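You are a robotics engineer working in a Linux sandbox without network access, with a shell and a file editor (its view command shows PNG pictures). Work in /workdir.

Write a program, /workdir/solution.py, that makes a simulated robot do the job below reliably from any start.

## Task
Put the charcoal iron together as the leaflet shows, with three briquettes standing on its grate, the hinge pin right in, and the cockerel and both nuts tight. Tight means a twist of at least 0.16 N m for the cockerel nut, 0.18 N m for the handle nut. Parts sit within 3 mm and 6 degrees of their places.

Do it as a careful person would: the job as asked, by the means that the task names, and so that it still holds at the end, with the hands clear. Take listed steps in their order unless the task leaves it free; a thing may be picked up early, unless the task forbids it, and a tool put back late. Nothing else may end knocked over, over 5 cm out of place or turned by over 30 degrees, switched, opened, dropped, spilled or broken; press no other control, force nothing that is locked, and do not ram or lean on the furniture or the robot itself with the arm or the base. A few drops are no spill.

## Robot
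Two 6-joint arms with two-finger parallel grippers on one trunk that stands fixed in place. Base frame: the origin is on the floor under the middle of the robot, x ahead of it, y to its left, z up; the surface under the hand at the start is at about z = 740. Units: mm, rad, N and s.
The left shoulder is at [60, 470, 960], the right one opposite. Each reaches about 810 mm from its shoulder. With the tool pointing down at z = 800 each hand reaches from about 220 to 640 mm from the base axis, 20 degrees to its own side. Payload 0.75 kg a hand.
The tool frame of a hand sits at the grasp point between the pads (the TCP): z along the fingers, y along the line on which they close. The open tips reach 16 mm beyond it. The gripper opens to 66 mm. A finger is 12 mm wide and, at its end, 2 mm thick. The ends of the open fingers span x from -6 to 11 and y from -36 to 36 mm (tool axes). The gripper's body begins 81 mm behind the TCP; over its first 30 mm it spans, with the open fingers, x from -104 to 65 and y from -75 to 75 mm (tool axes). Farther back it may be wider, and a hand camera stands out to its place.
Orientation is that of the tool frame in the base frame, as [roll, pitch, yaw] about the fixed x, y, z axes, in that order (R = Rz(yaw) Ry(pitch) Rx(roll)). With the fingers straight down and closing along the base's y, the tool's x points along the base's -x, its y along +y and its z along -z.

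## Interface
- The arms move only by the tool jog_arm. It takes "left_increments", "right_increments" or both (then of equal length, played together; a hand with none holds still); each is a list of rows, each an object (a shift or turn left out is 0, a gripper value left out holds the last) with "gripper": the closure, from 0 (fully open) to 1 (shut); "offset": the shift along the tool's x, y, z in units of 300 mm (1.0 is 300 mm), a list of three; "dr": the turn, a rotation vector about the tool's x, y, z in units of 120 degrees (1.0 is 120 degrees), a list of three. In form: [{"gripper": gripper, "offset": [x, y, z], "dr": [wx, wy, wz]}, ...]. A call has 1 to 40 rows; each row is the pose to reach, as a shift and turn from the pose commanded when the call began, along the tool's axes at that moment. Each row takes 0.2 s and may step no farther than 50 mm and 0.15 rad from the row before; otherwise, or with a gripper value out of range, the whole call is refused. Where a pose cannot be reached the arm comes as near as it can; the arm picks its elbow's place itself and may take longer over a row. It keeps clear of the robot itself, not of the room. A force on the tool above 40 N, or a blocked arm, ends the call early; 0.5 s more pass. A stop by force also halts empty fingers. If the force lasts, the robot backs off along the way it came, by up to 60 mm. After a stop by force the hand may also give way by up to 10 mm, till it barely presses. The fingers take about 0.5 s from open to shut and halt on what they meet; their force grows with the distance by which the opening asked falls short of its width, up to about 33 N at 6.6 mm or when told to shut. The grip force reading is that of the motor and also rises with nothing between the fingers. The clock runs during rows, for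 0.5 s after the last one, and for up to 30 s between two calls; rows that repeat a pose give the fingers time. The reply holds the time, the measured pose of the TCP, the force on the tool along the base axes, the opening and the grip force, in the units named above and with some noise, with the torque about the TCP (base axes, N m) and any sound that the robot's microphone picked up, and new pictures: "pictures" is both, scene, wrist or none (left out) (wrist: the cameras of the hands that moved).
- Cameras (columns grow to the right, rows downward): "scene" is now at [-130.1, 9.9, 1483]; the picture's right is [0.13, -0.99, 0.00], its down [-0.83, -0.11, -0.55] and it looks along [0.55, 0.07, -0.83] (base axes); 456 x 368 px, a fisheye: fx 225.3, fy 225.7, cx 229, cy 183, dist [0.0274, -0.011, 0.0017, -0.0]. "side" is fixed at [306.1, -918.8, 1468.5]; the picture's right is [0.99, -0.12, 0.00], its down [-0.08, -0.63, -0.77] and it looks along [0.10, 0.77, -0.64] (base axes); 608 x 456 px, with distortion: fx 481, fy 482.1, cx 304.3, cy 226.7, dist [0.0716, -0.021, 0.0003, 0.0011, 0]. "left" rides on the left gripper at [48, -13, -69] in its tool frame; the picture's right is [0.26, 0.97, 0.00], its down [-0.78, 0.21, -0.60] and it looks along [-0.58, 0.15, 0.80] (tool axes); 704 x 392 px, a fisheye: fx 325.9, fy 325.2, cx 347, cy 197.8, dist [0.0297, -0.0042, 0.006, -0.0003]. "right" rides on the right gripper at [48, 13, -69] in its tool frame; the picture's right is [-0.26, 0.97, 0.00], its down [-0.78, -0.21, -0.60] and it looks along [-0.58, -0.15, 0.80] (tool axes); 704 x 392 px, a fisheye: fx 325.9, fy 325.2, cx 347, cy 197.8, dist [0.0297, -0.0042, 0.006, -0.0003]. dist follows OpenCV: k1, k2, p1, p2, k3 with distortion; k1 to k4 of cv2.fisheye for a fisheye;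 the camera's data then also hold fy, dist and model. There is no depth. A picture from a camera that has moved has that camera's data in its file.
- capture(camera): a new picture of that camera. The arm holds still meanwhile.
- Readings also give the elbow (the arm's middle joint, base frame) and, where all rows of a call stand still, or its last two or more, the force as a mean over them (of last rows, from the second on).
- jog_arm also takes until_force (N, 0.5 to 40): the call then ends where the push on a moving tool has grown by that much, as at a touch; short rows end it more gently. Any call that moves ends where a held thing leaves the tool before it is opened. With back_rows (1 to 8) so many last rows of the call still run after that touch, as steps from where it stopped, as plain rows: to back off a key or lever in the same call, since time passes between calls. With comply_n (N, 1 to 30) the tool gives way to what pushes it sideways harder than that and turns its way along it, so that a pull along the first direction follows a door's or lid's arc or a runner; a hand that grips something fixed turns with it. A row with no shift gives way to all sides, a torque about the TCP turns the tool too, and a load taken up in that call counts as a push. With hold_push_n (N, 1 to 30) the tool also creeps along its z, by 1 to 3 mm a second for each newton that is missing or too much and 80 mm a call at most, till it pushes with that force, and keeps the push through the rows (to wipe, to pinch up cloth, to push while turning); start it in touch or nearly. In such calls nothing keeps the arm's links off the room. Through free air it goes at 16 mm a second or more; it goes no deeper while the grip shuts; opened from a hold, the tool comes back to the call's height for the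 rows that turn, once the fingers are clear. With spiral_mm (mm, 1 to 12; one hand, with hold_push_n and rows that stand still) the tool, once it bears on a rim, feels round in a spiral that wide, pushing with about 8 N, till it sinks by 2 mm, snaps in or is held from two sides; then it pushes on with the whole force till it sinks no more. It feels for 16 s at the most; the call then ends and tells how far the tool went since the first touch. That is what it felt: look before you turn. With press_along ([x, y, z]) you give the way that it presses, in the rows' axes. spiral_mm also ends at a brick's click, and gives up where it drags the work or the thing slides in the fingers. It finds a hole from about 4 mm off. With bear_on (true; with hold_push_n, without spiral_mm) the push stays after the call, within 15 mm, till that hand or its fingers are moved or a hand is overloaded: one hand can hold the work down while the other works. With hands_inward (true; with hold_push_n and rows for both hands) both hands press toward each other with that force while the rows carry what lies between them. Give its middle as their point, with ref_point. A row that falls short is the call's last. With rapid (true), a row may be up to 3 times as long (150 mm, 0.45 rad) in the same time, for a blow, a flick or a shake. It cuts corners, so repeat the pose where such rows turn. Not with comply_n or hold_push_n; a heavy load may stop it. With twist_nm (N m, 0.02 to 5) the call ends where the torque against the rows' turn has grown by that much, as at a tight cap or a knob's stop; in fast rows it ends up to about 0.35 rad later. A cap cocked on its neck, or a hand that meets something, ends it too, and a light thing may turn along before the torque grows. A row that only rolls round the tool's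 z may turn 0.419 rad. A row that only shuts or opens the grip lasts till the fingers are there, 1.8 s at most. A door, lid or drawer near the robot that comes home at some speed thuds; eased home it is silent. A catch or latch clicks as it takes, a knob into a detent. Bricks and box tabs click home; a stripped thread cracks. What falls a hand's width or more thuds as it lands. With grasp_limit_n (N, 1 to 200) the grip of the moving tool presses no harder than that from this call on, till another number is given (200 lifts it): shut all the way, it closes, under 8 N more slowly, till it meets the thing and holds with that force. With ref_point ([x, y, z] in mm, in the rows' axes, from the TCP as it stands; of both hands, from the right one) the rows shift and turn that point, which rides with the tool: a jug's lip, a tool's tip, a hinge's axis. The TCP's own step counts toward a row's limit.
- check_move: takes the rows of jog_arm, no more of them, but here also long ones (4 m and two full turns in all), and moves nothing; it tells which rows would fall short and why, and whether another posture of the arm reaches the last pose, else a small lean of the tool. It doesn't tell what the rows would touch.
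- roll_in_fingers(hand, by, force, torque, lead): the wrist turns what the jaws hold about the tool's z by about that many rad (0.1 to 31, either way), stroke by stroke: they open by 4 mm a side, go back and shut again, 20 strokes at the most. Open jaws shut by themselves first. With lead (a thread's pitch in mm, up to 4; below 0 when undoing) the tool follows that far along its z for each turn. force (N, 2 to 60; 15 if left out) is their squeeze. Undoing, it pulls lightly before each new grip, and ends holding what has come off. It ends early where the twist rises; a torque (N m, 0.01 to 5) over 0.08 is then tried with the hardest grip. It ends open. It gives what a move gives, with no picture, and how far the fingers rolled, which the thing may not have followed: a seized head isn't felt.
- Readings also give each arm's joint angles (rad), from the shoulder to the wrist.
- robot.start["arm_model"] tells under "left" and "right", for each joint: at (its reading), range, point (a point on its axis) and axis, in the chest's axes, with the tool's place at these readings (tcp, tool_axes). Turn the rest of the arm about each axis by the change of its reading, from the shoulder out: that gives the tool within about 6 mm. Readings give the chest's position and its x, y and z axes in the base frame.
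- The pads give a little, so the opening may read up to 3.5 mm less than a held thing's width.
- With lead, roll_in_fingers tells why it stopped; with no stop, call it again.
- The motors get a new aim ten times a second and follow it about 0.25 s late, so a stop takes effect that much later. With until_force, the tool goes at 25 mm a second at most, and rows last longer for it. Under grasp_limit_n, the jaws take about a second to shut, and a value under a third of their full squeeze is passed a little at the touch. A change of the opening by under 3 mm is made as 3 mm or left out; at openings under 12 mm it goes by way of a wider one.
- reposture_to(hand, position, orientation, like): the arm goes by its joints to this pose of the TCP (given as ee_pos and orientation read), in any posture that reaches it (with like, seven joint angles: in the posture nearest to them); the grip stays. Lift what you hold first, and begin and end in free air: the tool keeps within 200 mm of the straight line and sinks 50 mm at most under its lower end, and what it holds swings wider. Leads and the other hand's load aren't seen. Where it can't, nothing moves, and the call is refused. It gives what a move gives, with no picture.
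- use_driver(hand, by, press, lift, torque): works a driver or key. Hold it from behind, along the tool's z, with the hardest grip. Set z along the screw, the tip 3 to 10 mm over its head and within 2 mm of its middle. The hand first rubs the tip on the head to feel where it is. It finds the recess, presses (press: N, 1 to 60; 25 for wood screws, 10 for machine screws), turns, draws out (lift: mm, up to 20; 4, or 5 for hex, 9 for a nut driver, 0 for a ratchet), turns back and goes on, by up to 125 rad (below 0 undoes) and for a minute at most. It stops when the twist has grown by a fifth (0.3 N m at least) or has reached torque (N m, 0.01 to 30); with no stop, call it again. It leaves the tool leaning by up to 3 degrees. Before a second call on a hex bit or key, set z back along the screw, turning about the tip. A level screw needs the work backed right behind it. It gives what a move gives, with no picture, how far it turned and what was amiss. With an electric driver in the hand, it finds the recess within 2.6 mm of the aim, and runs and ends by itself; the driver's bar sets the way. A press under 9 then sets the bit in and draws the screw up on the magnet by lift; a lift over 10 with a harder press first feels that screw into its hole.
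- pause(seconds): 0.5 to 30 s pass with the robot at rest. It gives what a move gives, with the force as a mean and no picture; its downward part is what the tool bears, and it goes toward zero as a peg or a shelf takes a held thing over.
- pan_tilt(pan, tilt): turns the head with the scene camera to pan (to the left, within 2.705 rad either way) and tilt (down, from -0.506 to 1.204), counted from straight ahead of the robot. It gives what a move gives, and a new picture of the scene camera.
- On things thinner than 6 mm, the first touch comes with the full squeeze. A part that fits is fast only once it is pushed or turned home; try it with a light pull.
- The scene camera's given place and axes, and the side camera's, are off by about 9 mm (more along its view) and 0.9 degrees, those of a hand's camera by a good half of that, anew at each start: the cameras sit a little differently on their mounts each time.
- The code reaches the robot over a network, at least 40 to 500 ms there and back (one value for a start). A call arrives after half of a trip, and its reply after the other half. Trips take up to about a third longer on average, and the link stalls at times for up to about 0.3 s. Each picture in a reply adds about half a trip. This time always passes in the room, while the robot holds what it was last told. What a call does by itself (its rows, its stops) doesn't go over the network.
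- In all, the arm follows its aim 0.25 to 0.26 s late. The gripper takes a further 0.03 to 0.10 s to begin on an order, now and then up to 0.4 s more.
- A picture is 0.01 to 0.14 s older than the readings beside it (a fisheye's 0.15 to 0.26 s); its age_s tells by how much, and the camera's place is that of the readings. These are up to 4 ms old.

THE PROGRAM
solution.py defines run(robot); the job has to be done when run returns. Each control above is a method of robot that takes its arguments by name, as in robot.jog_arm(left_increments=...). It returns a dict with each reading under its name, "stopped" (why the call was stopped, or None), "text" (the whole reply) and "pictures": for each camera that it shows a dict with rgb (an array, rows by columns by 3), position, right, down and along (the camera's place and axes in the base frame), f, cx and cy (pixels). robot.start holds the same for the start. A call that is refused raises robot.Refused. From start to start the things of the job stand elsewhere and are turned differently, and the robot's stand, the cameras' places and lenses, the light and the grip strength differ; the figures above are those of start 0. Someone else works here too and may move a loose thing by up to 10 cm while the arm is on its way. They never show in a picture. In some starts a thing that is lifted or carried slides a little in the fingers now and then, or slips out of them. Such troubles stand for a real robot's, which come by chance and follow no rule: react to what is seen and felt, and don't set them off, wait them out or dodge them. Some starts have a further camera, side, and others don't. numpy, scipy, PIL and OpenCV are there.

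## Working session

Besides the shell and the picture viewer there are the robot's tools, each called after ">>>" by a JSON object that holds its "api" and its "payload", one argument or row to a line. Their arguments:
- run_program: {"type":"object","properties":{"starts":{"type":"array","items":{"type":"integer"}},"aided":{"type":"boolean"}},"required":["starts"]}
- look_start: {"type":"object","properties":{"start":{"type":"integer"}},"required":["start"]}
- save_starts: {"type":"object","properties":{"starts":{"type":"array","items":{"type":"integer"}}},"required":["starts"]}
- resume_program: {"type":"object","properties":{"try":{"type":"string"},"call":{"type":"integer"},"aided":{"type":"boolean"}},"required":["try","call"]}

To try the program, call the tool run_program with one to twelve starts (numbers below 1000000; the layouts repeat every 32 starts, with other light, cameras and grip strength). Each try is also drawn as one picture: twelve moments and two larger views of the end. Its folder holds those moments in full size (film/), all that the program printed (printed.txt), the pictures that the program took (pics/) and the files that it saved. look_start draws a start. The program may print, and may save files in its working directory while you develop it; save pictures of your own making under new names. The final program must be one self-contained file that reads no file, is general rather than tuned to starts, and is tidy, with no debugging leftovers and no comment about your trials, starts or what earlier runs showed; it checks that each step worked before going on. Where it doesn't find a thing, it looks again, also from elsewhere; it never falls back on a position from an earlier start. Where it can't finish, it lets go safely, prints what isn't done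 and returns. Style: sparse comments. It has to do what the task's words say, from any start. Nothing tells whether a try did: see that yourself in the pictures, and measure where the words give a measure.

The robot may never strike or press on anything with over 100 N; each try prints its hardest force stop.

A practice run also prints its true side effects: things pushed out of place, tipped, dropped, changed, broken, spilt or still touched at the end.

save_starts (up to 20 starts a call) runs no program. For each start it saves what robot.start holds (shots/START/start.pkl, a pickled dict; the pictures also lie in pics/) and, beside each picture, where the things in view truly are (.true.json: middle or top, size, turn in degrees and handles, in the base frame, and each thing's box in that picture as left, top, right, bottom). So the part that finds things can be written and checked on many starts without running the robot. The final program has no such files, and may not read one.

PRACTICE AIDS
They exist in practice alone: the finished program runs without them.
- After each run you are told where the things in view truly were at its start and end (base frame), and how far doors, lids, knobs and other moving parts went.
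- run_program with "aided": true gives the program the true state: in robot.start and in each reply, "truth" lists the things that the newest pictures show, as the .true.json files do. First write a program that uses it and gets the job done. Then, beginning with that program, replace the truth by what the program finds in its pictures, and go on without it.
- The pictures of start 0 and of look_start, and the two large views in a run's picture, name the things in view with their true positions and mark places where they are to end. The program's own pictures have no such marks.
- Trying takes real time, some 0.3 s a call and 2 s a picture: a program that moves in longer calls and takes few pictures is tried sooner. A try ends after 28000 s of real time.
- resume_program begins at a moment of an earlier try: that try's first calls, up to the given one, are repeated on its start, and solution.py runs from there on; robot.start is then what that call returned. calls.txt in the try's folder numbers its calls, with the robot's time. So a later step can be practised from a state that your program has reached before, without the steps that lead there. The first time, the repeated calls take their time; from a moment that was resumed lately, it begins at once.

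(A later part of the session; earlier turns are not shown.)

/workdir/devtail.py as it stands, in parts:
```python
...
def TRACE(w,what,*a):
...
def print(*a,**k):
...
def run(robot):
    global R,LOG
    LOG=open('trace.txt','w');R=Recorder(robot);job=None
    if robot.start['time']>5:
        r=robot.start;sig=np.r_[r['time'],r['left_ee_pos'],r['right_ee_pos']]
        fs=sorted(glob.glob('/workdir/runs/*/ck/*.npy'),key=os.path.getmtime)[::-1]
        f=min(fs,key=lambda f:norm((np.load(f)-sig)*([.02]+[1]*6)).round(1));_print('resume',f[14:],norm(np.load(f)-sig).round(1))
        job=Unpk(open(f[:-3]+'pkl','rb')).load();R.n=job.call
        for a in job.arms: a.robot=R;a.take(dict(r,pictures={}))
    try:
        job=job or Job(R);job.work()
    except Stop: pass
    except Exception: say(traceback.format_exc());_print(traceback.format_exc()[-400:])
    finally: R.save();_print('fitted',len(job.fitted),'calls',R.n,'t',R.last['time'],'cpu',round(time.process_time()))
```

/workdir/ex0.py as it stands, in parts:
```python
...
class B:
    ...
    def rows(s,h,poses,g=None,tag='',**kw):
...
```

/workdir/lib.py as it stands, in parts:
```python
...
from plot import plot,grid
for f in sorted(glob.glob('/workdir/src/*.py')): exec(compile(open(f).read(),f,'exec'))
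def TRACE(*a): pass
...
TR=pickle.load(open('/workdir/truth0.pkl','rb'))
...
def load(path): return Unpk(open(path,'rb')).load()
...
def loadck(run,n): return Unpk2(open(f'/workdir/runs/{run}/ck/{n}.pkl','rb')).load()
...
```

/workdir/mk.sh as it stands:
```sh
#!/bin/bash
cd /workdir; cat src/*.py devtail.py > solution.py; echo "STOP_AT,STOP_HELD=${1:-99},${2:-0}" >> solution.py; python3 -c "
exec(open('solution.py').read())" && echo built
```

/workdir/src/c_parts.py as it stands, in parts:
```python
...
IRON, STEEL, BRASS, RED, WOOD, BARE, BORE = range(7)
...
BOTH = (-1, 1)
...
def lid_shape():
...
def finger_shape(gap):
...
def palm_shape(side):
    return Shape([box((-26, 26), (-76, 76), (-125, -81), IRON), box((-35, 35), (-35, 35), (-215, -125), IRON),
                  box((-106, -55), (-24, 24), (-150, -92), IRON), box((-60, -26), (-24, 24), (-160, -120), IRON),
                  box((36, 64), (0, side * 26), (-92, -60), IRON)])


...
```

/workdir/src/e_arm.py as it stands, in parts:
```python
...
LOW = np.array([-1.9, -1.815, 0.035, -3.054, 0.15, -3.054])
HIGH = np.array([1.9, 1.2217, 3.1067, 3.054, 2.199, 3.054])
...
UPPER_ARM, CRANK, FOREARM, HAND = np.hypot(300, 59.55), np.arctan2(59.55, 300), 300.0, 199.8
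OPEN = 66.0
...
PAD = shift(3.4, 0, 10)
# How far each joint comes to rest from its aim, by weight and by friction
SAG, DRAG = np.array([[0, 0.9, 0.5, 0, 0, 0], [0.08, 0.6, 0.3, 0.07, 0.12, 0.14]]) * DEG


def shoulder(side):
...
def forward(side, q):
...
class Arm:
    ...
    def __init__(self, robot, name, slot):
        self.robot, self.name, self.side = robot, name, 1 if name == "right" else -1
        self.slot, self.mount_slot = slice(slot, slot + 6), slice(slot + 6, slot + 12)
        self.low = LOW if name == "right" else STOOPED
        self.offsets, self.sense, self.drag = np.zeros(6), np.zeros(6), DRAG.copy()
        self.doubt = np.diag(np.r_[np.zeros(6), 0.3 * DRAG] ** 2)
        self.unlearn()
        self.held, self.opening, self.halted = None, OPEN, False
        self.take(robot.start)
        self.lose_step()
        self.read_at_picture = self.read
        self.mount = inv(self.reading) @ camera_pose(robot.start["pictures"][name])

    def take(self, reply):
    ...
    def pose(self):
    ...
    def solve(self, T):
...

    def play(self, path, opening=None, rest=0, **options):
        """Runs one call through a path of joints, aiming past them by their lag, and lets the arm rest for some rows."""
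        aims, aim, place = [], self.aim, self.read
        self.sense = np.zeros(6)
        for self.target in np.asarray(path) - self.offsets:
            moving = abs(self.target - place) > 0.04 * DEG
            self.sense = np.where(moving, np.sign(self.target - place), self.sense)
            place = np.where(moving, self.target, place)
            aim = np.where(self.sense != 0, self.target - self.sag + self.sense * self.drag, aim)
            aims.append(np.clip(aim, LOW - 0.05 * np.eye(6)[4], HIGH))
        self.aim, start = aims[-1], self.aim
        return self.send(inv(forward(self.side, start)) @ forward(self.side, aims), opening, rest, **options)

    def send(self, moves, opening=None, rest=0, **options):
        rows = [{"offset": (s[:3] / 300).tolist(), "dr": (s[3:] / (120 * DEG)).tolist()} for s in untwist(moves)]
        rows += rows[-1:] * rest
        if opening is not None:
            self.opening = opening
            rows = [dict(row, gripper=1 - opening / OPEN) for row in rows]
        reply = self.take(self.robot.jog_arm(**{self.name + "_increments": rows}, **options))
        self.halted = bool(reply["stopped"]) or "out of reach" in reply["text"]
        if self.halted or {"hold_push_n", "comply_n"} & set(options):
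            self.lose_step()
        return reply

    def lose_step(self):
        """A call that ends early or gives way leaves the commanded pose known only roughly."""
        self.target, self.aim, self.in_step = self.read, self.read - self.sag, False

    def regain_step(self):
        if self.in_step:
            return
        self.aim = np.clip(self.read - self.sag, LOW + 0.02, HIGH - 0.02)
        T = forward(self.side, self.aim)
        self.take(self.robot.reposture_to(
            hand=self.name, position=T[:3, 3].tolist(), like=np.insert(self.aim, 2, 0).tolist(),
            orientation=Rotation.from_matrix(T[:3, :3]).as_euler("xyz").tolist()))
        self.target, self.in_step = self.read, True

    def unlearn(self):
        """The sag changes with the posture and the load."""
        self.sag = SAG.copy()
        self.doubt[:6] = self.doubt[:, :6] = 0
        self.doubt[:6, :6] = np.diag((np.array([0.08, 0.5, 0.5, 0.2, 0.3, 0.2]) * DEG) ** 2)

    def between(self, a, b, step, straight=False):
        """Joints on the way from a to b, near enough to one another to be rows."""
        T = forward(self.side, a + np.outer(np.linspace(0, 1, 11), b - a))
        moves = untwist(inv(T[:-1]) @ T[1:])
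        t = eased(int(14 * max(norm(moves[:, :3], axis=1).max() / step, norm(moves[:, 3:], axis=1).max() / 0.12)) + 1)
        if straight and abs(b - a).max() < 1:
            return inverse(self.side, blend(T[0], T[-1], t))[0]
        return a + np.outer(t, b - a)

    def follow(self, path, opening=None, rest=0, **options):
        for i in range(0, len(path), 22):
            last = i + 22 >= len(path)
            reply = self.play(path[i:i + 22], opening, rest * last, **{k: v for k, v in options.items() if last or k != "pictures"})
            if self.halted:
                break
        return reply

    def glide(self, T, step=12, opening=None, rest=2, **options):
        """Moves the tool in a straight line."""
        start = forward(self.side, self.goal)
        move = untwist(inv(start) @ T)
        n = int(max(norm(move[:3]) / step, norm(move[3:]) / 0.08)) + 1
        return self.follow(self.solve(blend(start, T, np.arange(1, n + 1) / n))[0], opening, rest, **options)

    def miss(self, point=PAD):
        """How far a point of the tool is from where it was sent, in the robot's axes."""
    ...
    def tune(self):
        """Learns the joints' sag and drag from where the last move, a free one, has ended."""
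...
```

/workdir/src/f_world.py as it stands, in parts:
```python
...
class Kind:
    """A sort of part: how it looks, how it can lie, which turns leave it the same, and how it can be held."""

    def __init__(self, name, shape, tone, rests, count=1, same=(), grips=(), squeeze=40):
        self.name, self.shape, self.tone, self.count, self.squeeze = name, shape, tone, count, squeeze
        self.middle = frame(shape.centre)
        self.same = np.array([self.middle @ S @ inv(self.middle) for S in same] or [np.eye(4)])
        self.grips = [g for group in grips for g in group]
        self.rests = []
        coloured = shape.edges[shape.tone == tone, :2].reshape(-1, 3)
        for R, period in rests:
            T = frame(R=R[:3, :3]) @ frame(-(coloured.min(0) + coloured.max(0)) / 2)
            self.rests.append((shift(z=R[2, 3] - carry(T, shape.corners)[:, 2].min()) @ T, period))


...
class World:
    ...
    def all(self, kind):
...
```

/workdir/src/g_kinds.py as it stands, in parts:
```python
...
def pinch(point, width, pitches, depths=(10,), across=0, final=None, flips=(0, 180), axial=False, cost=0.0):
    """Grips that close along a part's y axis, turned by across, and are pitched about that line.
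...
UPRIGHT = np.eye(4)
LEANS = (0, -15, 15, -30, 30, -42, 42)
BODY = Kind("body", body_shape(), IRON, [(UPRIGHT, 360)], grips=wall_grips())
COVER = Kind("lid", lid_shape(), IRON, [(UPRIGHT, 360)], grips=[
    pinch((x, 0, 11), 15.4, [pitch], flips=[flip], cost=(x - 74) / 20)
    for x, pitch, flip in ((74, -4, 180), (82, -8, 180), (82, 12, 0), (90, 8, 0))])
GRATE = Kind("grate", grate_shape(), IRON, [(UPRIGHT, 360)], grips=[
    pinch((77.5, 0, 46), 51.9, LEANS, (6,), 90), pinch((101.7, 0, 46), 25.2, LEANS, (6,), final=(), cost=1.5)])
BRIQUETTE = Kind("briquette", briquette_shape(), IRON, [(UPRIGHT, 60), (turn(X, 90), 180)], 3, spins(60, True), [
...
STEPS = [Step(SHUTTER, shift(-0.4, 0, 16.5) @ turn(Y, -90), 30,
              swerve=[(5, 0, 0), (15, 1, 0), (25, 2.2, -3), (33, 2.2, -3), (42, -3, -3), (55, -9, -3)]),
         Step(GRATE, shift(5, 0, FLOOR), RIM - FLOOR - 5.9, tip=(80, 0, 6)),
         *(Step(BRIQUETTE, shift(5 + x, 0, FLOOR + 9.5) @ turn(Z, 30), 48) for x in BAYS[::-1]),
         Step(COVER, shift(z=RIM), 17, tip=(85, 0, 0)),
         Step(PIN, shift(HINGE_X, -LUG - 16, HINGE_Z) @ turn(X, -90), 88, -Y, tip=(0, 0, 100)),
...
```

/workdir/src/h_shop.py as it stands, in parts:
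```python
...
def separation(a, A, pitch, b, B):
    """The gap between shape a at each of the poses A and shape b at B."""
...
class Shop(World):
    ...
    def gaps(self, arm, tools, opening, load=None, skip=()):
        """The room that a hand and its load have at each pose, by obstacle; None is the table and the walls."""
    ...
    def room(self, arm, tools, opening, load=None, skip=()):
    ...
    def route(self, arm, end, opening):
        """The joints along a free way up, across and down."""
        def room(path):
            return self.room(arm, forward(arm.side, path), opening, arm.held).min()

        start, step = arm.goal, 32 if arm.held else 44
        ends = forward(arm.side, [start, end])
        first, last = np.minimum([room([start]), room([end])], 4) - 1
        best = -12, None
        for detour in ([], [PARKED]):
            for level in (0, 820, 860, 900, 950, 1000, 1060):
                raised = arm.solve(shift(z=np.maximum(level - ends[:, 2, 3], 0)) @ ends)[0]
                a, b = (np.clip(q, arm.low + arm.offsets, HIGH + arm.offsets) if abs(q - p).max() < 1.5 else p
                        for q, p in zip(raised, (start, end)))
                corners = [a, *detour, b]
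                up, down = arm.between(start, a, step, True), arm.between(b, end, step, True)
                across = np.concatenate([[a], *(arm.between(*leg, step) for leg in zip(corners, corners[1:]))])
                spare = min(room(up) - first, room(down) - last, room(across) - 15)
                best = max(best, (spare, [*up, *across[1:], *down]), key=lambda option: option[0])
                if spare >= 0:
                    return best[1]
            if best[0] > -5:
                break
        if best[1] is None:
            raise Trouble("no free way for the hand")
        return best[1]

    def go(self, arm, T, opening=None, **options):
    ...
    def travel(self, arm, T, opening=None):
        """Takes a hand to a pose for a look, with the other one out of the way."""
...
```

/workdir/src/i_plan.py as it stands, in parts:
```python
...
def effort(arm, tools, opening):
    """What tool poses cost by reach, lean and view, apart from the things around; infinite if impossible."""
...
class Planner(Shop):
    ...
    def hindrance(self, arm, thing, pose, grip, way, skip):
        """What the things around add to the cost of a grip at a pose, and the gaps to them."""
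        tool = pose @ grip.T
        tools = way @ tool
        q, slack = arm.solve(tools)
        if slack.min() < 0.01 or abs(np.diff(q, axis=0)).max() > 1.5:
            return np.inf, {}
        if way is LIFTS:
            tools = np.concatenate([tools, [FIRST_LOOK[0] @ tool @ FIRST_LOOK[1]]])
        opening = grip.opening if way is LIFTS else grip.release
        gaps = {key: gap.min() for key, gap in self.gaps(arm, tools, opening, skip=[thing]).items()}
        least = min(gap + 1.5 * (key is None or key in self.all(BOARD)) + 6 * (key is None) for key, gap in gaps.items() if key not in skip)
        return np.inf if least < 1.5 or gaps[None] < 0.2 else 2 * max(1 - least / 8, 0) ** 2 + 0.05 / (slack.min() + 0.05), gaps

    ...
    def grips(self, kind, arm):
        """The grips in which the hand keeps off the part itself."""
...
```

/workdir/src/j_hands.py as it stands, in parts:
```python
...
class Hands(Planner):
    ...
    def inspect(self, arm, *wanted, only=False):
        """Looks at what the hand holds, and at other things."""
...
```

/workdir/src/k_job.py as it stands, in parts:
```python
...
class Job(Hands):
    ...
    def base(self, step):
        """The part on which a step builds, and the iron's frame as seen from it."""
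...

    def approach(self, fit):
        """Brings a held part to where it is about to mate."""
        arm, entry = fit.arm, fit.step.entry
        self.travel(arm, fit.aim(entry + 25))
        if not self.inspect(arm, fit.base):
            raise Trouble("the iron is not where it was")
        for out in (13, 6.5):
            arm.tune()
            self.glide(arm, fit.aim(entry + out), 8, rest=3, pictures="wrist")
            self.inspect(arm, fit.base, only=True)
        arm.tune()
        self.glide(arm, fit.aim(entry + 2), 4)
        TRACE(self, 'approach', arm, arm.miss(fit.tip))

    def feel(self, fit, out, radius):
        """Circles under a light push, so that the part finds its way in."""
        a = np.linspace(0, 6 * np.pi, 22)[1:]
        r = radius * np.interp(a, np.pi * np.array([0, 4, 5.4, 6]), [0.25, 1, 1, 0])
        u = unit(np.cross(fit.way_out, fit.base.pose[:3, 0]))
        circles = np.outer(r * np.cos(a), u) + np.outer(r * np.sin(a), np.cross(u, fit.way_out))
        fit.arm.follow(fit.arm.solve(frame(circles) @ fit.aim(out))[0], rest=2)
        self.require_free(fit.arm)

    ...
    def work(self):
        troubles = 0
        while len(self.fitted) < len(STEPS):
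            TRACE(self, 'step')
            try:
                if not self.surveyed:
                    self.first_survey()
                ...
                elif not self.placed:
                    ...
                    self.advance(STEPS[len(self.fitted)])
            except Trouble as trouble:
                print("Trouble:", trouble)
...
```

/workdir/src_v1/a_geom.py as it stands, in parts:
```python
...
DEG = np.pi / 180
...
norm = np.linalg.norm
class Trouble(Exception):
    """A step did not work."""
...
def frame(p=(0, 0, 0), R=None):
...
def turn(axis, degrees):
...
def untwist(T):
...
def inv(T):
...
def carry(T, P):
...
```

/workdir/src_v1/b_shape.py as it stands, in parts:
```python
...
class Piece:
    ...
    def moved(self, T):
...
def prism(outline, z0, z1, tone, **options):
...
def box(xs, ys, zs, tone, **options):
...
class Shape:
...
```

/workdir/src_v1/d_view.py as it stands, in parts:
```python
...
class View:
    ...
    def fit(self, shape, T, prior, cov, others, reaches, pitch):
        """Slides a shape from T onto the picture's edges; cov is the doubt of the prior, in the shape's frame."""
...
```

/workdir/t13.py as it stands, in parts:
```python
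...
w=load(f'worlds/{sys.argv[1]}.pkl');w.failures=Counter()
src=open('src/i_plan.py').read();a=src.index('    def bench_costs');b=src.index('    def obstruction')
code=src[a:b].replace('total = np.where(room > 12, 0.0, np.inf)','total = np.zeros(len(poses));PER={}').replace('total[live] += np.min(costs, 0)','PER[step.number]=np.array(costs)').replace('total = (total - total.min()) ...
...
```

View /workdir/v/a.png

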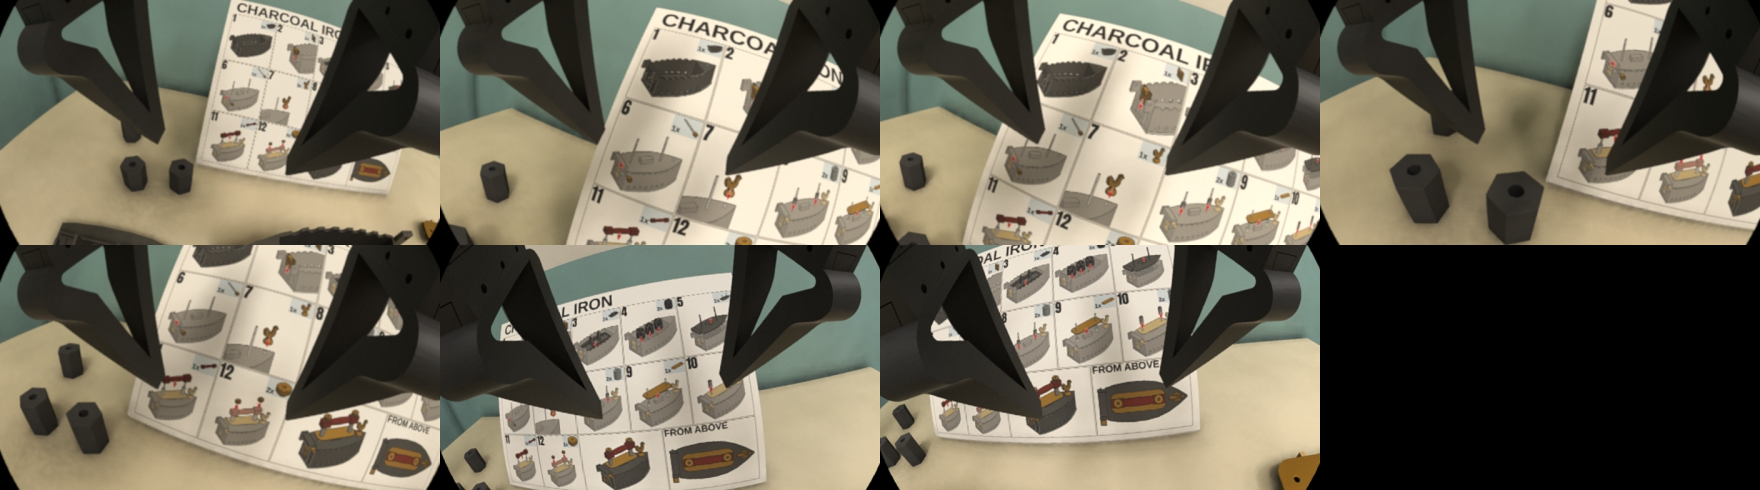

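```bash
cd /workdir; python3 -c "
import cv2,numpy as np
im=cv2.imread('runs/004_start1/pics/015_right.png')[::-1,::-1]
a=im[75:165,290:390];a=(255*(a/255.)**.6).astype(np.uint8)
cv2.imwrite('v/a.png',cv2.resize(a,None,fx=8,fy=8,interpolation=cv2.INTER_CUBIC))"; ls start0 start0/pics; python3 -c "
import json;d=json.load(open('/workdir/shots/0/pics/000_scene.true.json'));print(str(d)[:1500])"
```

```text
start0:
pics

start0/pics:
000_left.json
000_left.png
000_right.json
000_right.png
000_scene.json
000_scene.png
000_side.json
000_side.png
{'time_s': 0.0, 'things': [{'name': 'charcoal iron body', 'centre': [509.0, -21.0, 787.0], 'size': [242.0, 108.0, 95.0], 'yaw': -89.0, 'tilt': 0, 'foot_top_z': [740.0, 835.0], 'box': [228, 133, 287, 167]}, {'name': 'air shutter', 'centre': [730.0, -362.0, 746.0], 'size': [12.0, 42.0, 46.0], 'yaw': -52.0, 'tilt': 90, 'foot_top_z': [740.0, 752.0], 'box': [319, 127, 330, 136]}, {'name': 'fire grate', 'centre': [405.0, 208.0, 768.0], 'size': [160.0, 97.0, 56.0], 'yaw': -88.0, 'tilt': 0, 'foot_top_z': [740.0, 796.0], 'box': [180, 160, 220, 180]}, {'name': 'charcoal briquette', 'centre': [564.0, 272.0, 762.0], 'size': [33.0, 38.0, 44.0], 'yaw': -112.0, 'tilt': 0, 'foot_top_z': [740.0, 784.0], 'box': [189, 134, 198, 145]}, {'name': 'charcoal briquette', 'centre': [718.0, 280.0, 762.0], 'size': [33.0, 38.0, 44.0], 'yaw': 152.0, 'tilt': 0, 'foot_top_z': [740.0, 784.0]}, {'name': 'charcoal briquette', 'centre': [505.0, 194.0, 762.0], 'size': [33.0, 38.0, 44.0], 'yaw': -104.0, 'tilt': 0, 'foot_top_z': [740.0, 784.0], 'box': [204, 145, 213, 156]}, {'name': 'iron lid', 'centre': [281.0, 122.0, 792.0], 'size': [241.0, 108.0, 103.0], 'yaw': 88.0, 'tilt': 0, 'foot_top_z': [740.0, 843.0], 'box': [186, 183, 248, 213]}, {'name': 'hinge pin', 'centre':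 [447.0, -384.0, 756.0], 'size': [16.0, 16.0, 104.0], 'yaw': -88.0, 'tilt': 90, 'foot_top_z': [748.0, 764.0], 'box': [336, 165, 343, 185]}, {'name': 'heat shield', 'centre': [555.0, -268.0, 759.0], 'size': [148.0, 54.0, 2.0], 'yaw': -74.0, 'tilt': 
```

View /workdir/v/a.png

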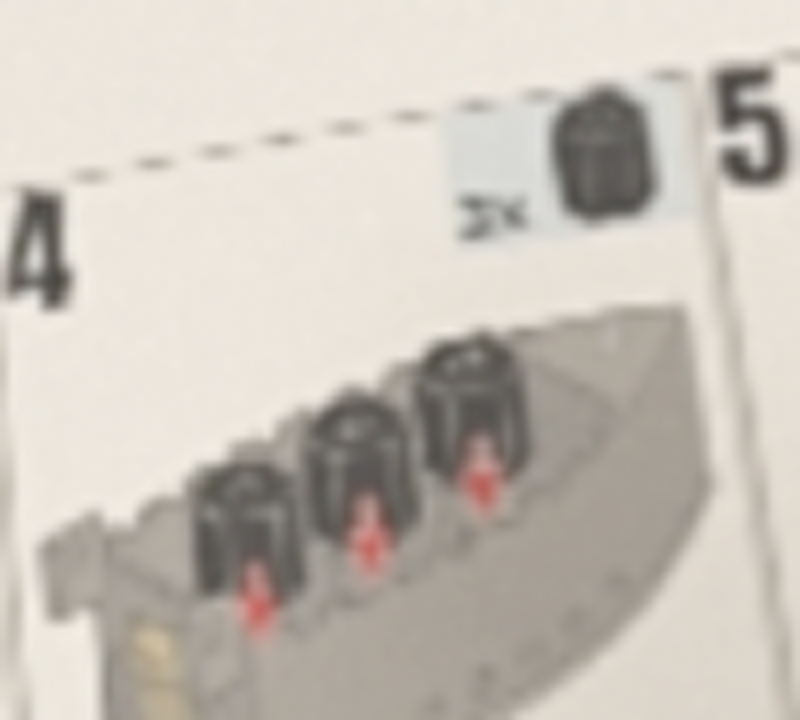

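```bash
cd /workdir; export OMP_NUM_THREADS=1; cp -r src src_v2; python3 - <<'E'
import re
def sub(f,a,b,n=1):
    s=open(f).read();assert s.count(a)>=1,(f,a);open(f,'w').write(s.replace(a,b) if n==0 else s.replace(a,b,n))
f='src/e_arm.py'
sub(f,'''# How far each joint comes to rest from its aim, by weight and by friction
SAG, DRAG = np.array([[0, 0.9, 0.5, 0, 0, 0], [0.08, 0.6, 0.3, 0.07, 0.12, 0.14]]) * DEG
''','''DRAG = np.array([0.08, 0.2, 0.18, 0.1, 0.13, 0.14]) * DEG
''')
sub(f,'''        self.offsets, self.sense, self.drag = np.zeros(6), np.zeros(6), DRAG.copy()
        self.doubt = np.diag(np.r_[np.zeros(6), 0.3 * DRAG] ** 2)
        self.unlearn()
        self.held, self.opening, self.halted = None, OPEN, False
''','''        self.offsets, self.sense, self.drag = np.zeros(6), np.zeros(6), DRAG.copy()
        self.doubt = np.diag(np.r_[np.zeros(6), 0.3 * DRAG] ** 2)
        self.held, self.opening, self.halted = None, OPEN, False
        self.unlearn()
''')
s=open(f).read()
a=s.index('    def play(');b=s.index('    def send(')
s=s[:a]+'''    def lags(self, q):
        """How far the soft joints come to rest from their aims: by weight and, either way, by friction."""
        reach = norm((carry(forward(self.side, q), -110 * Z) - shoulder(self.side))[..., :2], axis=-1)
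        elbow, weight = UPPER_ARM * np.sin(q[..., 1] + CRANK), self.held.kind.weight if self.held else 0
        own = np.stack([reach + 0.8 * elbow, reach - elbow], -1) @ np.eye(6)[1:3] * DEG / 600
        load = np.stack([reach, reach - elbow], -1) @ np.eye(6)[1:3] * weight * DEG / 400
        return self.sag + own + load, self.drag + abs(own + 0.3 * load) * [0, 0.5, 0.25, 0, 0, 0]

    def play(self, path, opening=None, rest=0, pictures="none", **options):
        """Runs through a path of joints, aiming past them by their lag, and lets the arm rest for some rows."""
        aims, place, targets = [self.aim], self.read, np.asarray(path) - self.offsets
        self.sense = np.zeros(6)
        for self.target, sag, drag in zip(targets, *self.lags(targets)):
            moving = abs(self.target - place) > 0.04 * DEG
            self.sense = np.where(moving, np.sign(self.target - place), self.sense)
            place = np.where(moving, self.target, place)
            aim = np.where(self.sense != 0, self.target - sag + self.sense * drag, aims[-1])
            aim = np.clip(aim, LOW - 0.05 * np.eye(6)[4], HIGH)
            move = untwist(inv(forward(self.side, aims[-1])) @ forward(self.side, aim))
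            aims += list(np.linspace(aims[-1], aim, int(max(norm(move[:3]) / 46, norm(move[3:]) / 0.112)) + 2)[1:])
        while len(aims) > 1:
            T, self.aim, aims = forward(self.side, aims[:23]), aims[:23][-1], aims[22:]
            last = len(aims) < 2
            self.send(inv(T[0]) @ T[1:], opening, rest * last, pictures=pictures if last else "none", **options)
            if self.halted:
                break

'''+s[b:]
a=s.index('    def follow(');b=s.index('    def glide(')
s=s[:a]+s[b:]
s=s.replace('return self.follow(self.solve','self.play(self.solve')
s=s.replace('self.read, self.read - self.sag, False','self.read, self.read - self.lags(self.read)[0], False')
s=s.replace('np.clip(self.read - self.sag, LOW + 0.02','np.clip(self.read - self.lags(self.read)[0], LOW + 0.02')
s=s.replace('self.sag = SAG.copy()','self.sag = np.zeros(6)').replace('[0.08, 0.5, 0.5, 0.2, 0.3, 0.2]','[0.1, 0.3, 0.35, 0.2, 0.3, 0.2]')
s=s.replace('.max() / 0.12)) + 1)','.max() / 0.105)) + 1)')
open(f,'w').write(s)
for f in ('src/h_shop.py','src/j_hands.py','src/k_job.py'): sub(f,'.follow(','.play(',0)
sub('src/h_shop.py','32 if arm.held else 44','32 if arm.held else 42')
sub('src/f_world.py','grips=(), squeeze=40):','grips=(), squeeze=40, weight=0.0):')
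sub('src/f_world.py','''        self.name, self.shape, self.tone, self.count, self.squeeze = name, shape, tone, count, squeeze
''','''        self.name, self.shape, self.tone, self.count = name, shape, tone, count
        self.squeeze, self.weight = squeeze, weight
''')
sub('src/c_parts.py','''    return Shape([box((-26, 26), (-76, 76), (-125, -81), IRON), box((-35, 35), (-35, 35), (-215, -125), IRON),
                  box((-106, -55), (-24, 24), (-150, -92), IRON), box((-60, -26), (-24, 24), (-160, -120), IRON),
''','''    bracket = prism([(-106, -150), (-26, -160), (-26, -81), (-50, -81), (-106, -92)], -24, 24, IRON).moved(turn(X, 90))
    return Shape([box((-26, 26), (-76, 76), (-125, -81), IRON), box((-35, 35), (-35, 35), (-215, -125), IRON), bracket,
''')
sub('src/g_kinds.py','pinch((101.7, 0, 46), 25.2, LEANS, (6,), final=(), cost=1.5)])','pinch((101.7, 0, 46), 25.2, LEANS, (6,), final=(), cost=1.5)], weight=0.35)')
f='src/i_plan.py'
sub(f,'''        return np.inf if least < 1.5 or gaps[None] < 0.2 else''','''        needed = 1.5 if grip in thing.kind.grips else -0.5
        return np.inf if least < needed or gaps[None] < needed - 1.3 else''')
E
cat > t19.py <<'E'
from lib import *
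for flip in (180,0):
  for x in (70,73,76,80,86,92,98):
    out=[]
    for pitch in (-12,-8,-4,0,4,8,12):
        r=[]
        for z,d in((11,10),(12.5,12)):
            g=pinch((x,0,z),15.4,[pitch],(d,),flips=[flip])[0]
            r.append(min(separation(palm_shape(s),g.T[None],3,COVER.shape,np.eye(4))[0] for s in(-1,1)))
        out.append('%5.1f/%4.1f'%tuple(r))
    print(flip,x,*out)
for st in range(32):
    t=[x for x in TR[st] if x['name']=='iron lid'][0];c=np.array(t['centre']);u=np.array([np.cos(t['yaw']*DEG),np.sin(t['yaw']*DEG),0]);p=c+u*(74-99.5)
    print(st,p[:2].round(),int(t['yaw']),[int(norm((p-shoulder(s))[:2])) for s in(-1,1)],end=' | ')
E
python3 t19.py
```

```text
180 70  -6.9/-3.7  -4.6/-1.5  -3.1/ 0.4  -0.3/ 3.2   0.1/ 0.2  -2.6/-2.8  -2.7/-2.5
180 73  -7.0/-4.1  -3.2/-2.3  -3.3/ 0.2  -0.3/ 3.2  -1.5/-1.5  -2.6/-2.8  -2.6/-2.5
180 76  -6.1/-4.1  -6.2/-2.7  -3.5/ 0.0  -0.3/ 0.6  -2.8/-2.8  -2.7/-2.8  -2.5/-2.8
180 80  -3.3/-3.6  -6.8/-3.3  -3.8/-0.3  -2.0/-2.0  -2.8/-2.8  -2.8/-2.8  -2.7/-2.8
180 86  -9.1/-7.1  -7.6/-4.1  -4.2/-1.9  -2.8/-2.8  -2.8/-2.8  -2.8/-2.8  -2.6/-2.5
180 92 -11.8/-8.3  -8.4/-4.9  -4.2/-2.8  -2.8/-2.8  -2.8/-2.8  -2.5/-2.6  -1.5/-1.5
180 98 -13.0/-9.6  -8.5/-5.1  -3.5/-2.8  -2.8/-2.8  -2.8/-2.8  -1.5/-1.4  -3.2/-2.9
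0 70  -5.2/-2.9  -0.2/ 0.0  -2.6/-2.7  -2.8/-2.8  -3.3/-2.8  -8.5/-5.1 -13.4/-10.0
0 73  -2.3/-1.9  -1.5/-1.5  -2.8/-2.8  -2.8/-2.8  -3.6/-2.8  -8.5/-5.1 -12.8/-9.3
0 76  -1.3/-1.0  -2.6/-2.7  -2.8/-2.8  -2.8/-2.8  -4.0/-2.8  -8.6/-5.1 -12.2/-8.7
0 80  -2.6/-2.2  -2.8/-2.8  -2.8/-2.8  -2.8/-2.8  -4.2/-2.8  -8.2/-4.7 -11.4/-7.9
0 86  -2.4/-2.8  -2.8/-2.8  -2.8/-2.8  -2.8/-2.8  -4.0/-1.3  -7.3/-3.8  -7.2/-6.6
0 92  -2.7/-2.8  -2.8/-2.8  -2.8/-2.8  -1.0/-1.0  -3.6/-0.1  -6.5/-3.0  -4.2/-3.9
0 98  -2.6/-2.7  -2.7/-2.8  -1.4/-1.4  -0.3/ 3.2  -3.2/ 0.3  -3.3/-2.2  -7.0/-4.2
0 [280.  97.] 88 [433, 607] | 1 [337. 259.] -89 [347, 780] | 2 [335. 301.] -86 [322, 819] | 3 [322. 381.] -96 [276, 890] | 4 [317. 281.] -87 [318, 794] | 5 [310. 364.] -90 [271, 871] | 6 [390. 339.] -94 [354, 874] | 7 [297. 288.] 87 [298, 793] | 8 [352. 442.] 90 [293, 957] | 9 [304. 286.] -93 [305, 794] | 10 [352. 283.] -92 [346, 808] | 11 [286. 437.] -89 [227, 935] | 12 [384. 381.] -96 [335, 910] | 13 [374. 369.] -80 [329, 895] | 14 [318. 350.] -85 [284, 859] | 15 [324. 432.] -93 [266, 940] | 16 [314. 262.] -89 [327, 775] | 17 [319. 309.] -95 [304, 821] | 18 [341. 237.] -88 [364, 761] | 19 [330. 291.] -97 [323, 807] | 20 [371. 335.] -87 [338, 863] | 21 [294. 197.] -97 [359, 707] | 22 [327. 283.] -96 [325, 799] | 23 [341. 298.] -99 [329, 817] | 24 [341. 174.] 87 [408, 702] | 25 [274. 181.] -93 [359, 685] | 26 [380. 374.] -88 [334, 903] | 27 [392. 443.] -94 [332, 971] | 28 [322. 246.] -85 [344, 762] | 29 [306. 420.] -90 [250, 923] | 30 [350. 354.] -87 [311, 873] | 31 [312. 227.] -88 [349, 741] | 
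```

```bash
cd /workdir; export OMP_NUM_THREADS=1; cat > ed.py <<'E'
def sub(f,a,b,n=1):
    f=f if '.' in f else [x for x in __import__('glob').glob('/workdir/src/*.py') if x.split('/')[-1][0]==f][0]
    s=open(f).read();assert s.count(a)>=1,(f,a);open(f,'w').write(s.replace(a,b) if n==0 else s.replace(a,b,n))
def cut(f,a,b,new):
    f=f if '.' in f else [x for x in __import__('glob').glob('/workdir/src/*.py') if x.split('/')[-1][0]==f][0]
    s=open(f).read();i=s.index(a);j=s.index(b,i+1) if b else len(s);open(f,'w').write(s[:i]+new+s[j:])
E
python3 - <<'E'
from ed import *
cut('g','COVER = Kind(','GRATE = Kind(','''COVER = Kind("lid", lid_shape(), IRON, [(UPRIGHT, 360)], grips=[pinch((72.5, 0, 12), 17.8, [0], [12], flips=[180])], weight=0.6)
''')
cut('k','    def approach(','    def feel(','''    def approach(self, fit):
        """Brings a held part to where it is about to mate. The lid hides the body, which is viewed from aside first."""
        arm, entry, blind = fit.arm, fit.step.entry, fit.step.kind is COVER
        posts = [fit.aim(entry + 25)]
        if blind:
            posts = frame(np.outer(BOTH, 135 * fit.base.pose[:3, 1]) + 25 * Z) @ posts[0]
            posts = posts[(arm.solve(posts)[1] > 0.05) & (self.room(arm, posts, arm.gap, arm.held) > 10)]
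        for T in sorted(posts, key=lambda T: norm((T - arm.pose)[:3, 3])):
            self.travel(arm, T)
            if not self.inspect(arm, fit.base):
                raise Trouble("the iron is not where it was")
        if blind:
            self.go(arm, fit.aim(entry + 25), rest=3)
        for out in (13, 6.5):
            arm.tune()
            self.glide(arm, fit.aim(entry + out), 8, rest=3, pictures="wrist")
            self.inspect(arm, *[fit.base][blind:], only=True)
        arm.tune()
        self.glide(arm, fit.aim(entry + 2), 4)
        TRACE(self, 'approach', arm, arm.miss(fit.tip))

''')
sub('k','''            except Trouble as trouble:''','''            except (Trouble, self.arms[0].robot.Refused) as trouble:''')
sub('devtail.py',"a.robot=R;a.take(dict(r,pictures={}))","a.robot=R;a.take(dict(r,pictures={}));a.drag=DRAG.copy() if '016_' in f else a.drag;a.sag=a.sag*('016_' not in f)")
E
./mk.sh 7; grep -n "== CK" runs/016_start18/trace.txt | tail -8; tail -5 runs/016_start18/calls.txt
```

```text
built
271:340 812s == CK 4 cpu86
285:355 843s == CK 5 cpu88
292:363 863s == CK 5 cpu88
300:370 876s == CK 5 cpu89
304:371 881s == CK 5 cpu89
308:372 883s == CK 5 cpu89
312:373 886s == CK 5 cpu90
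316:374 888s == CK 5 cpu90
371 881.1 s jog_arm
372 883.4 s jog_arm
373 885.7 s jog_arm
374 887.9 s jog_arm
375 890.2 s jog_arm
```

>>> {"api": "resume_program", "payload": {
  "try": "016_start18",
  "call": 355
}}

```text
start 18: the program ran to its end; ended at 843 s after 0 calls; force stops 0; side effects: none; picture: runs/017_start18/film.png
truly, at the start (base frame, mm): charcoal iron body middle [465.0, -89.0, 787.0], turned 143.0 degrees; air shutter middle [395.0, -275.0, 754.0], turned -74.0 degrees; fire grate middle [471.0, 208.0, 768.0], turned -90.0 degrees; charcoal briquette middle [590.0, 337.0, 762.0], turned 25.0 degrees; charcoal briquette middle [672.0, 141.0, 762.0], turned -62.0 degrees; charcoal briquette middle [623.0, 72.0, 762.0], turned 22.0 degrees; iron lid middle [342.0, 212.0, 792.0], turned -88.0 degrees; hinge pin middle [431.0, -470.0, 756.0], turned -90.0 degrees; heat shield middle [569.0, -364.0, 759.0], turned -102.0 degrees; wooden handle middle [292.0, -53.0, 752.0], turned 98.0 degrees; short sleeve middle [536.0, -240.0, 750.0], turned 153.0 degrees; long sleeve middle [266.0, -248.0, 759.0], turned -112.0 degrees; short sleeve middle [609.0, -250.0, 750.0], turned -23.0 degrees; long sleeve middle [281.0, -367.0, 759.0], turned -60.0 degrees; cockerel nut middle [389.0, -539.0, 753.0], turned 39.0 degrees; handle nut middle [459.0, -568.0, 747.0], turned 115.0 degrees
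truly, at the end (base frame, mm): charcoal iron body middle [334.0, -19.0, 787.0], turned 86.0 degrees; air shutter middle [327.0, -125.0, 779.0], turned 86.0 degrees; fire grate middle [332.0, -33.0, 780.0], turned 86.0 degrees; charcoal briquette middle [330.0, -82.0, 783.0], turned 86.0 degrees; charcoal briquette middle [334.0, -35.0, 783.0], turned -94.0 degrees; charcoal briquette middle [337.0, 11.0, 783.0], turned 26.0 degrees; iron lid middle [337.0, 269.0, 792.0], turned 90.0 degrees; hinge pin middle [431.0, -470.0, 756.0], turned -90.0 degrees; heat shield middle [569.0, -364.0, 759.0], turned -102.0 degrees; wooden handle middle [427.0, 421.0, 752.0], turned -30.0 degrees; short sleeve middle [536.0, -240.0, 750.0], turned 153.0 degrees; long sleeve middle [266.0, -248.0, 759.0], turned -112.0 degrees; short sleeve middle [609.0, -250.0, 750.0], turned -23.0 degrees; long sleeve middle [281.0, -367.0, 759.0], turned -60.0 degrees; cockerel nut middle [389.0, -539.0, 753.0], turned 39.0 degrees; handle nut middle [459.0, -568.0, 747.0], turned 115.0 degrees
resume 016_start18/ck/355.npy 0.3
355 843s Trouble: no way was found to bring the lid to its seat
355 843s Trouble: no way was found to bring the lid to its seat
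355 843s Trouble: no way was found to bring the lid to its seat
355 843s Trouble: no way was found to bring the lid to its seat
355 843s Trouble: no way was found to bring the lid to its seat
355 843s Trouble: no way was found to bring the lid to its seat
line 2116, in run
    job=job or Job(R);job.work()
                      ~~~~~~~~^^
  File "solution.py", line 2021, in work
    self.advance(STEPS[len(self.fitted)])
    ~~~~~~~~~~~~^^^^^^^^^^^^^^^^^^^^^^^^^
  File "solution.py", line 1995, in advance
    raise Trouble(f"no way was found to bring the {step.kind.name} to its seat")
<run_path>.Trouble: no way was found to bring the lid to its seat

fitted 5 calls 355 t 842.6 cpu 1
```

```bash
cd /workdir; export OMP_NUM_THREADS=1; cat > t19.py <<'E'
from lib import *
w=loadck('016_start18',355);lid=w.all(COVER)[0];b=w.all(BODY)[0];g=COVER.grips[0]
for a in w.arms:
    print(a.name,w.grips(COVER,a),[separation(s,g.T[None],4,COVER.shape,np.eye(4)) for s in(finger_shape(g.opening),palm_shape(a.side))])
    for T in(lid.pose@g.T,b.pose@STEPS[5].seat@g.T): print(T[:3,3],a.solve(T),effort(a,T[None],28))
E
python3 t19.py
```

```text
left [<lib.Grip object at 0x7f3b32f193d0>] [array([5.2]), array([2.7])]
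[340.   239.09 764.31] (array([ 0.69,  0.45,  2.06,  0.01,  0.64, -0.89]), np.float64(0.4088335485704811)) [0.32]
[334.65 -48.71 842.5 ] (array([ 1.08,  1.03,  0.6 ,  0.  ,  1.51, -0.56]), np.float64(0.0657893318575043)) [0.96]
right [<lib.Grip object at 0x7f3b32f193d0>] [array([5.2]), array([2.7])]
[340.   239.09 764.31] (array([ 1.2 ,  1.27,  0.4 , -0.  ,  1.48,  2.77]), np.float64(-1.6335470274778663)) [inf]
[334.65 -48.71 842.5 ] (array([0.99, 0.65, 1.34, 0.  , 1.16, 2.64]), np.float64(0.4174386213357577)) [0.37]
```

```bash
cd /workdir; export OMP_NUM_THREADS=1; python3 - <<'E'
from ed import *
sub('k','''            raise Trouble(f"no way was found to bring the {step.kind.name} to its seat")''','''            if step.number <= COVER_STEP:
                self.placed, self.bench = False, None
            raise Trouble(f"no way was found to bring the {step.kind.name} to its seat")''')
s=open('src/g_kinds.py').read()+'COVER_STEP = [step.kind for step in STEPS].index(COVER)\n';open('src/g_kinds.py','w').write(s)
E
./mk.sh 7
```

```text
built
```

>>> {"api": "resume_program", "payload": {
  "try": "016_start18",
  "call": 355
}}

```text
start 18: the program ran to its end; ended at 1144 s after 105 calls; force stops 0; side effects: ci pin is still touched; ci pin does not stay where it was left; picture: runs/018_start18/film.png
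truly, at the start (base frame, mm): charcoal iron body middle [465.0, -89.0, 787.0], turned 143.0 degrees; air shutter middle [395.0, -275.0, 754.0], turned -74.0 degrees; fire grate middle [471.0, 208.0, 768.0], turned -90.0 degrees; charcoal briquette middle [590.0, 337.0, 762.0], turned 25.0 degrees; charcoal briquette middle [672.0, 141.0, 762.0], turned -62.0 degrees; charcoal briquette middle [623.0, 72.0, 762.0], turned 22.0 degrees; iron lid middle [342.0, 212.0, 792.0], turned -88.0 degrees; hinge pin middle [431.0, -470.0, 756.0], turned -90.0 degrees; heat shield middle [569.0, -364.0, 759.0], turned -102.0 degrees; wooden handle middle [292.0, -53.0, 752.0], turned 98.0 degrees; short sleeve middle [536.0, -240.0, 750.0], turned 153.0 degrees; long sleeve middle [266.0, -248.0, 759.0], turned -112.0 degrees; short sleeve middle [609.0, -250.0, 750.0], turned -23.0 degrees; long sleeve middle [281.0, -367.0, 759.0], turned -60.0 degrees; cockerel nut middle [389.0, -539.0, 753.0], turned 39.0 degrees; handle nut middle [459.0, -568.0, 747.0], turned 115.0 degrees
truly, at the end (base frame, mm): charcoal iron body middle [303.0, -9.0, 787.0], turned 78.0 degrees; air shutter middle [283.0, -113.0, 779.0], turned 78.0 degrees; fire grate middle [300.0, -23.0, 780.0], turned 78.0 degrees; charcoal briquette middle [291.0, -71.0, 783.0], turned 78.0 degrees; charcoal briquette middle [301.0, -25.0, 783.0], turned -101.0 degrees; iron lid middle [304.0, -9.0, 870.0], turned 78.0 degrees; hinge pin middle [397.0, -142.0, 827.0], turned 78.0 degrees; heat shield middle [569.0, -364.0, 759.0], turned -102.0 degrees; wooden handle middle [427.0, 421.0, 752.0], turned -30.0 degrees; short sleeve middle [536.0, -240.0, 750.0], turned 153.0 degrees; long sleeve middle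 [266.0, -248.0, 759.0], turned -112.0 degrees; short sleeve middle [609.0, -250.0, 750.0], turned -23.0 degrees; long sleeve middle [281.0, -367.0, 759.0], turned -60.0 degrees; cockerel nut middle [389.0, -539.0, 753.0], turned 39.0 degrees; handle nut middle [459.0, -568.0, 747.0], turned 115.0 degrees; handle nut middle [618.0, -515.0, 747.0], turned 88.0 degrees
resume 017_start18/ck/355.npy 0.0
355 843s Trouble: no way was found to bring the lid to its seat
382 919s Trouble: no way was found to bring the lid to its seat
457 1137s Trouble: the iron is not where it was
458 1140s Trouble: the iron is not where it was
459 1142s Trouble: the iron is not where it was
460 1144s Trouble: the iron is not where it was
", line 2004, in advance
    self.insert(Fitting(step, thing, chain[1].same, *self.base(step)))
    ~~~~~~~~~~~^^^^^^^^^^^^^^^^^^^^^^^^^^^^^^^^^^^^^^^^^^^^^^^^^^^^^^^
  File "solution.py", line 1912, in insert
    self.approach(fit)
    ~~~~~~~~~~~~~^^^^^
  File "solution.py", line 1877, in approach
    raise Trouble("the iron is not where it was")
<run_path>.Trouble: the iron is not where it was

fitted 6 calls 460 t 1144.0 cpu 42
```

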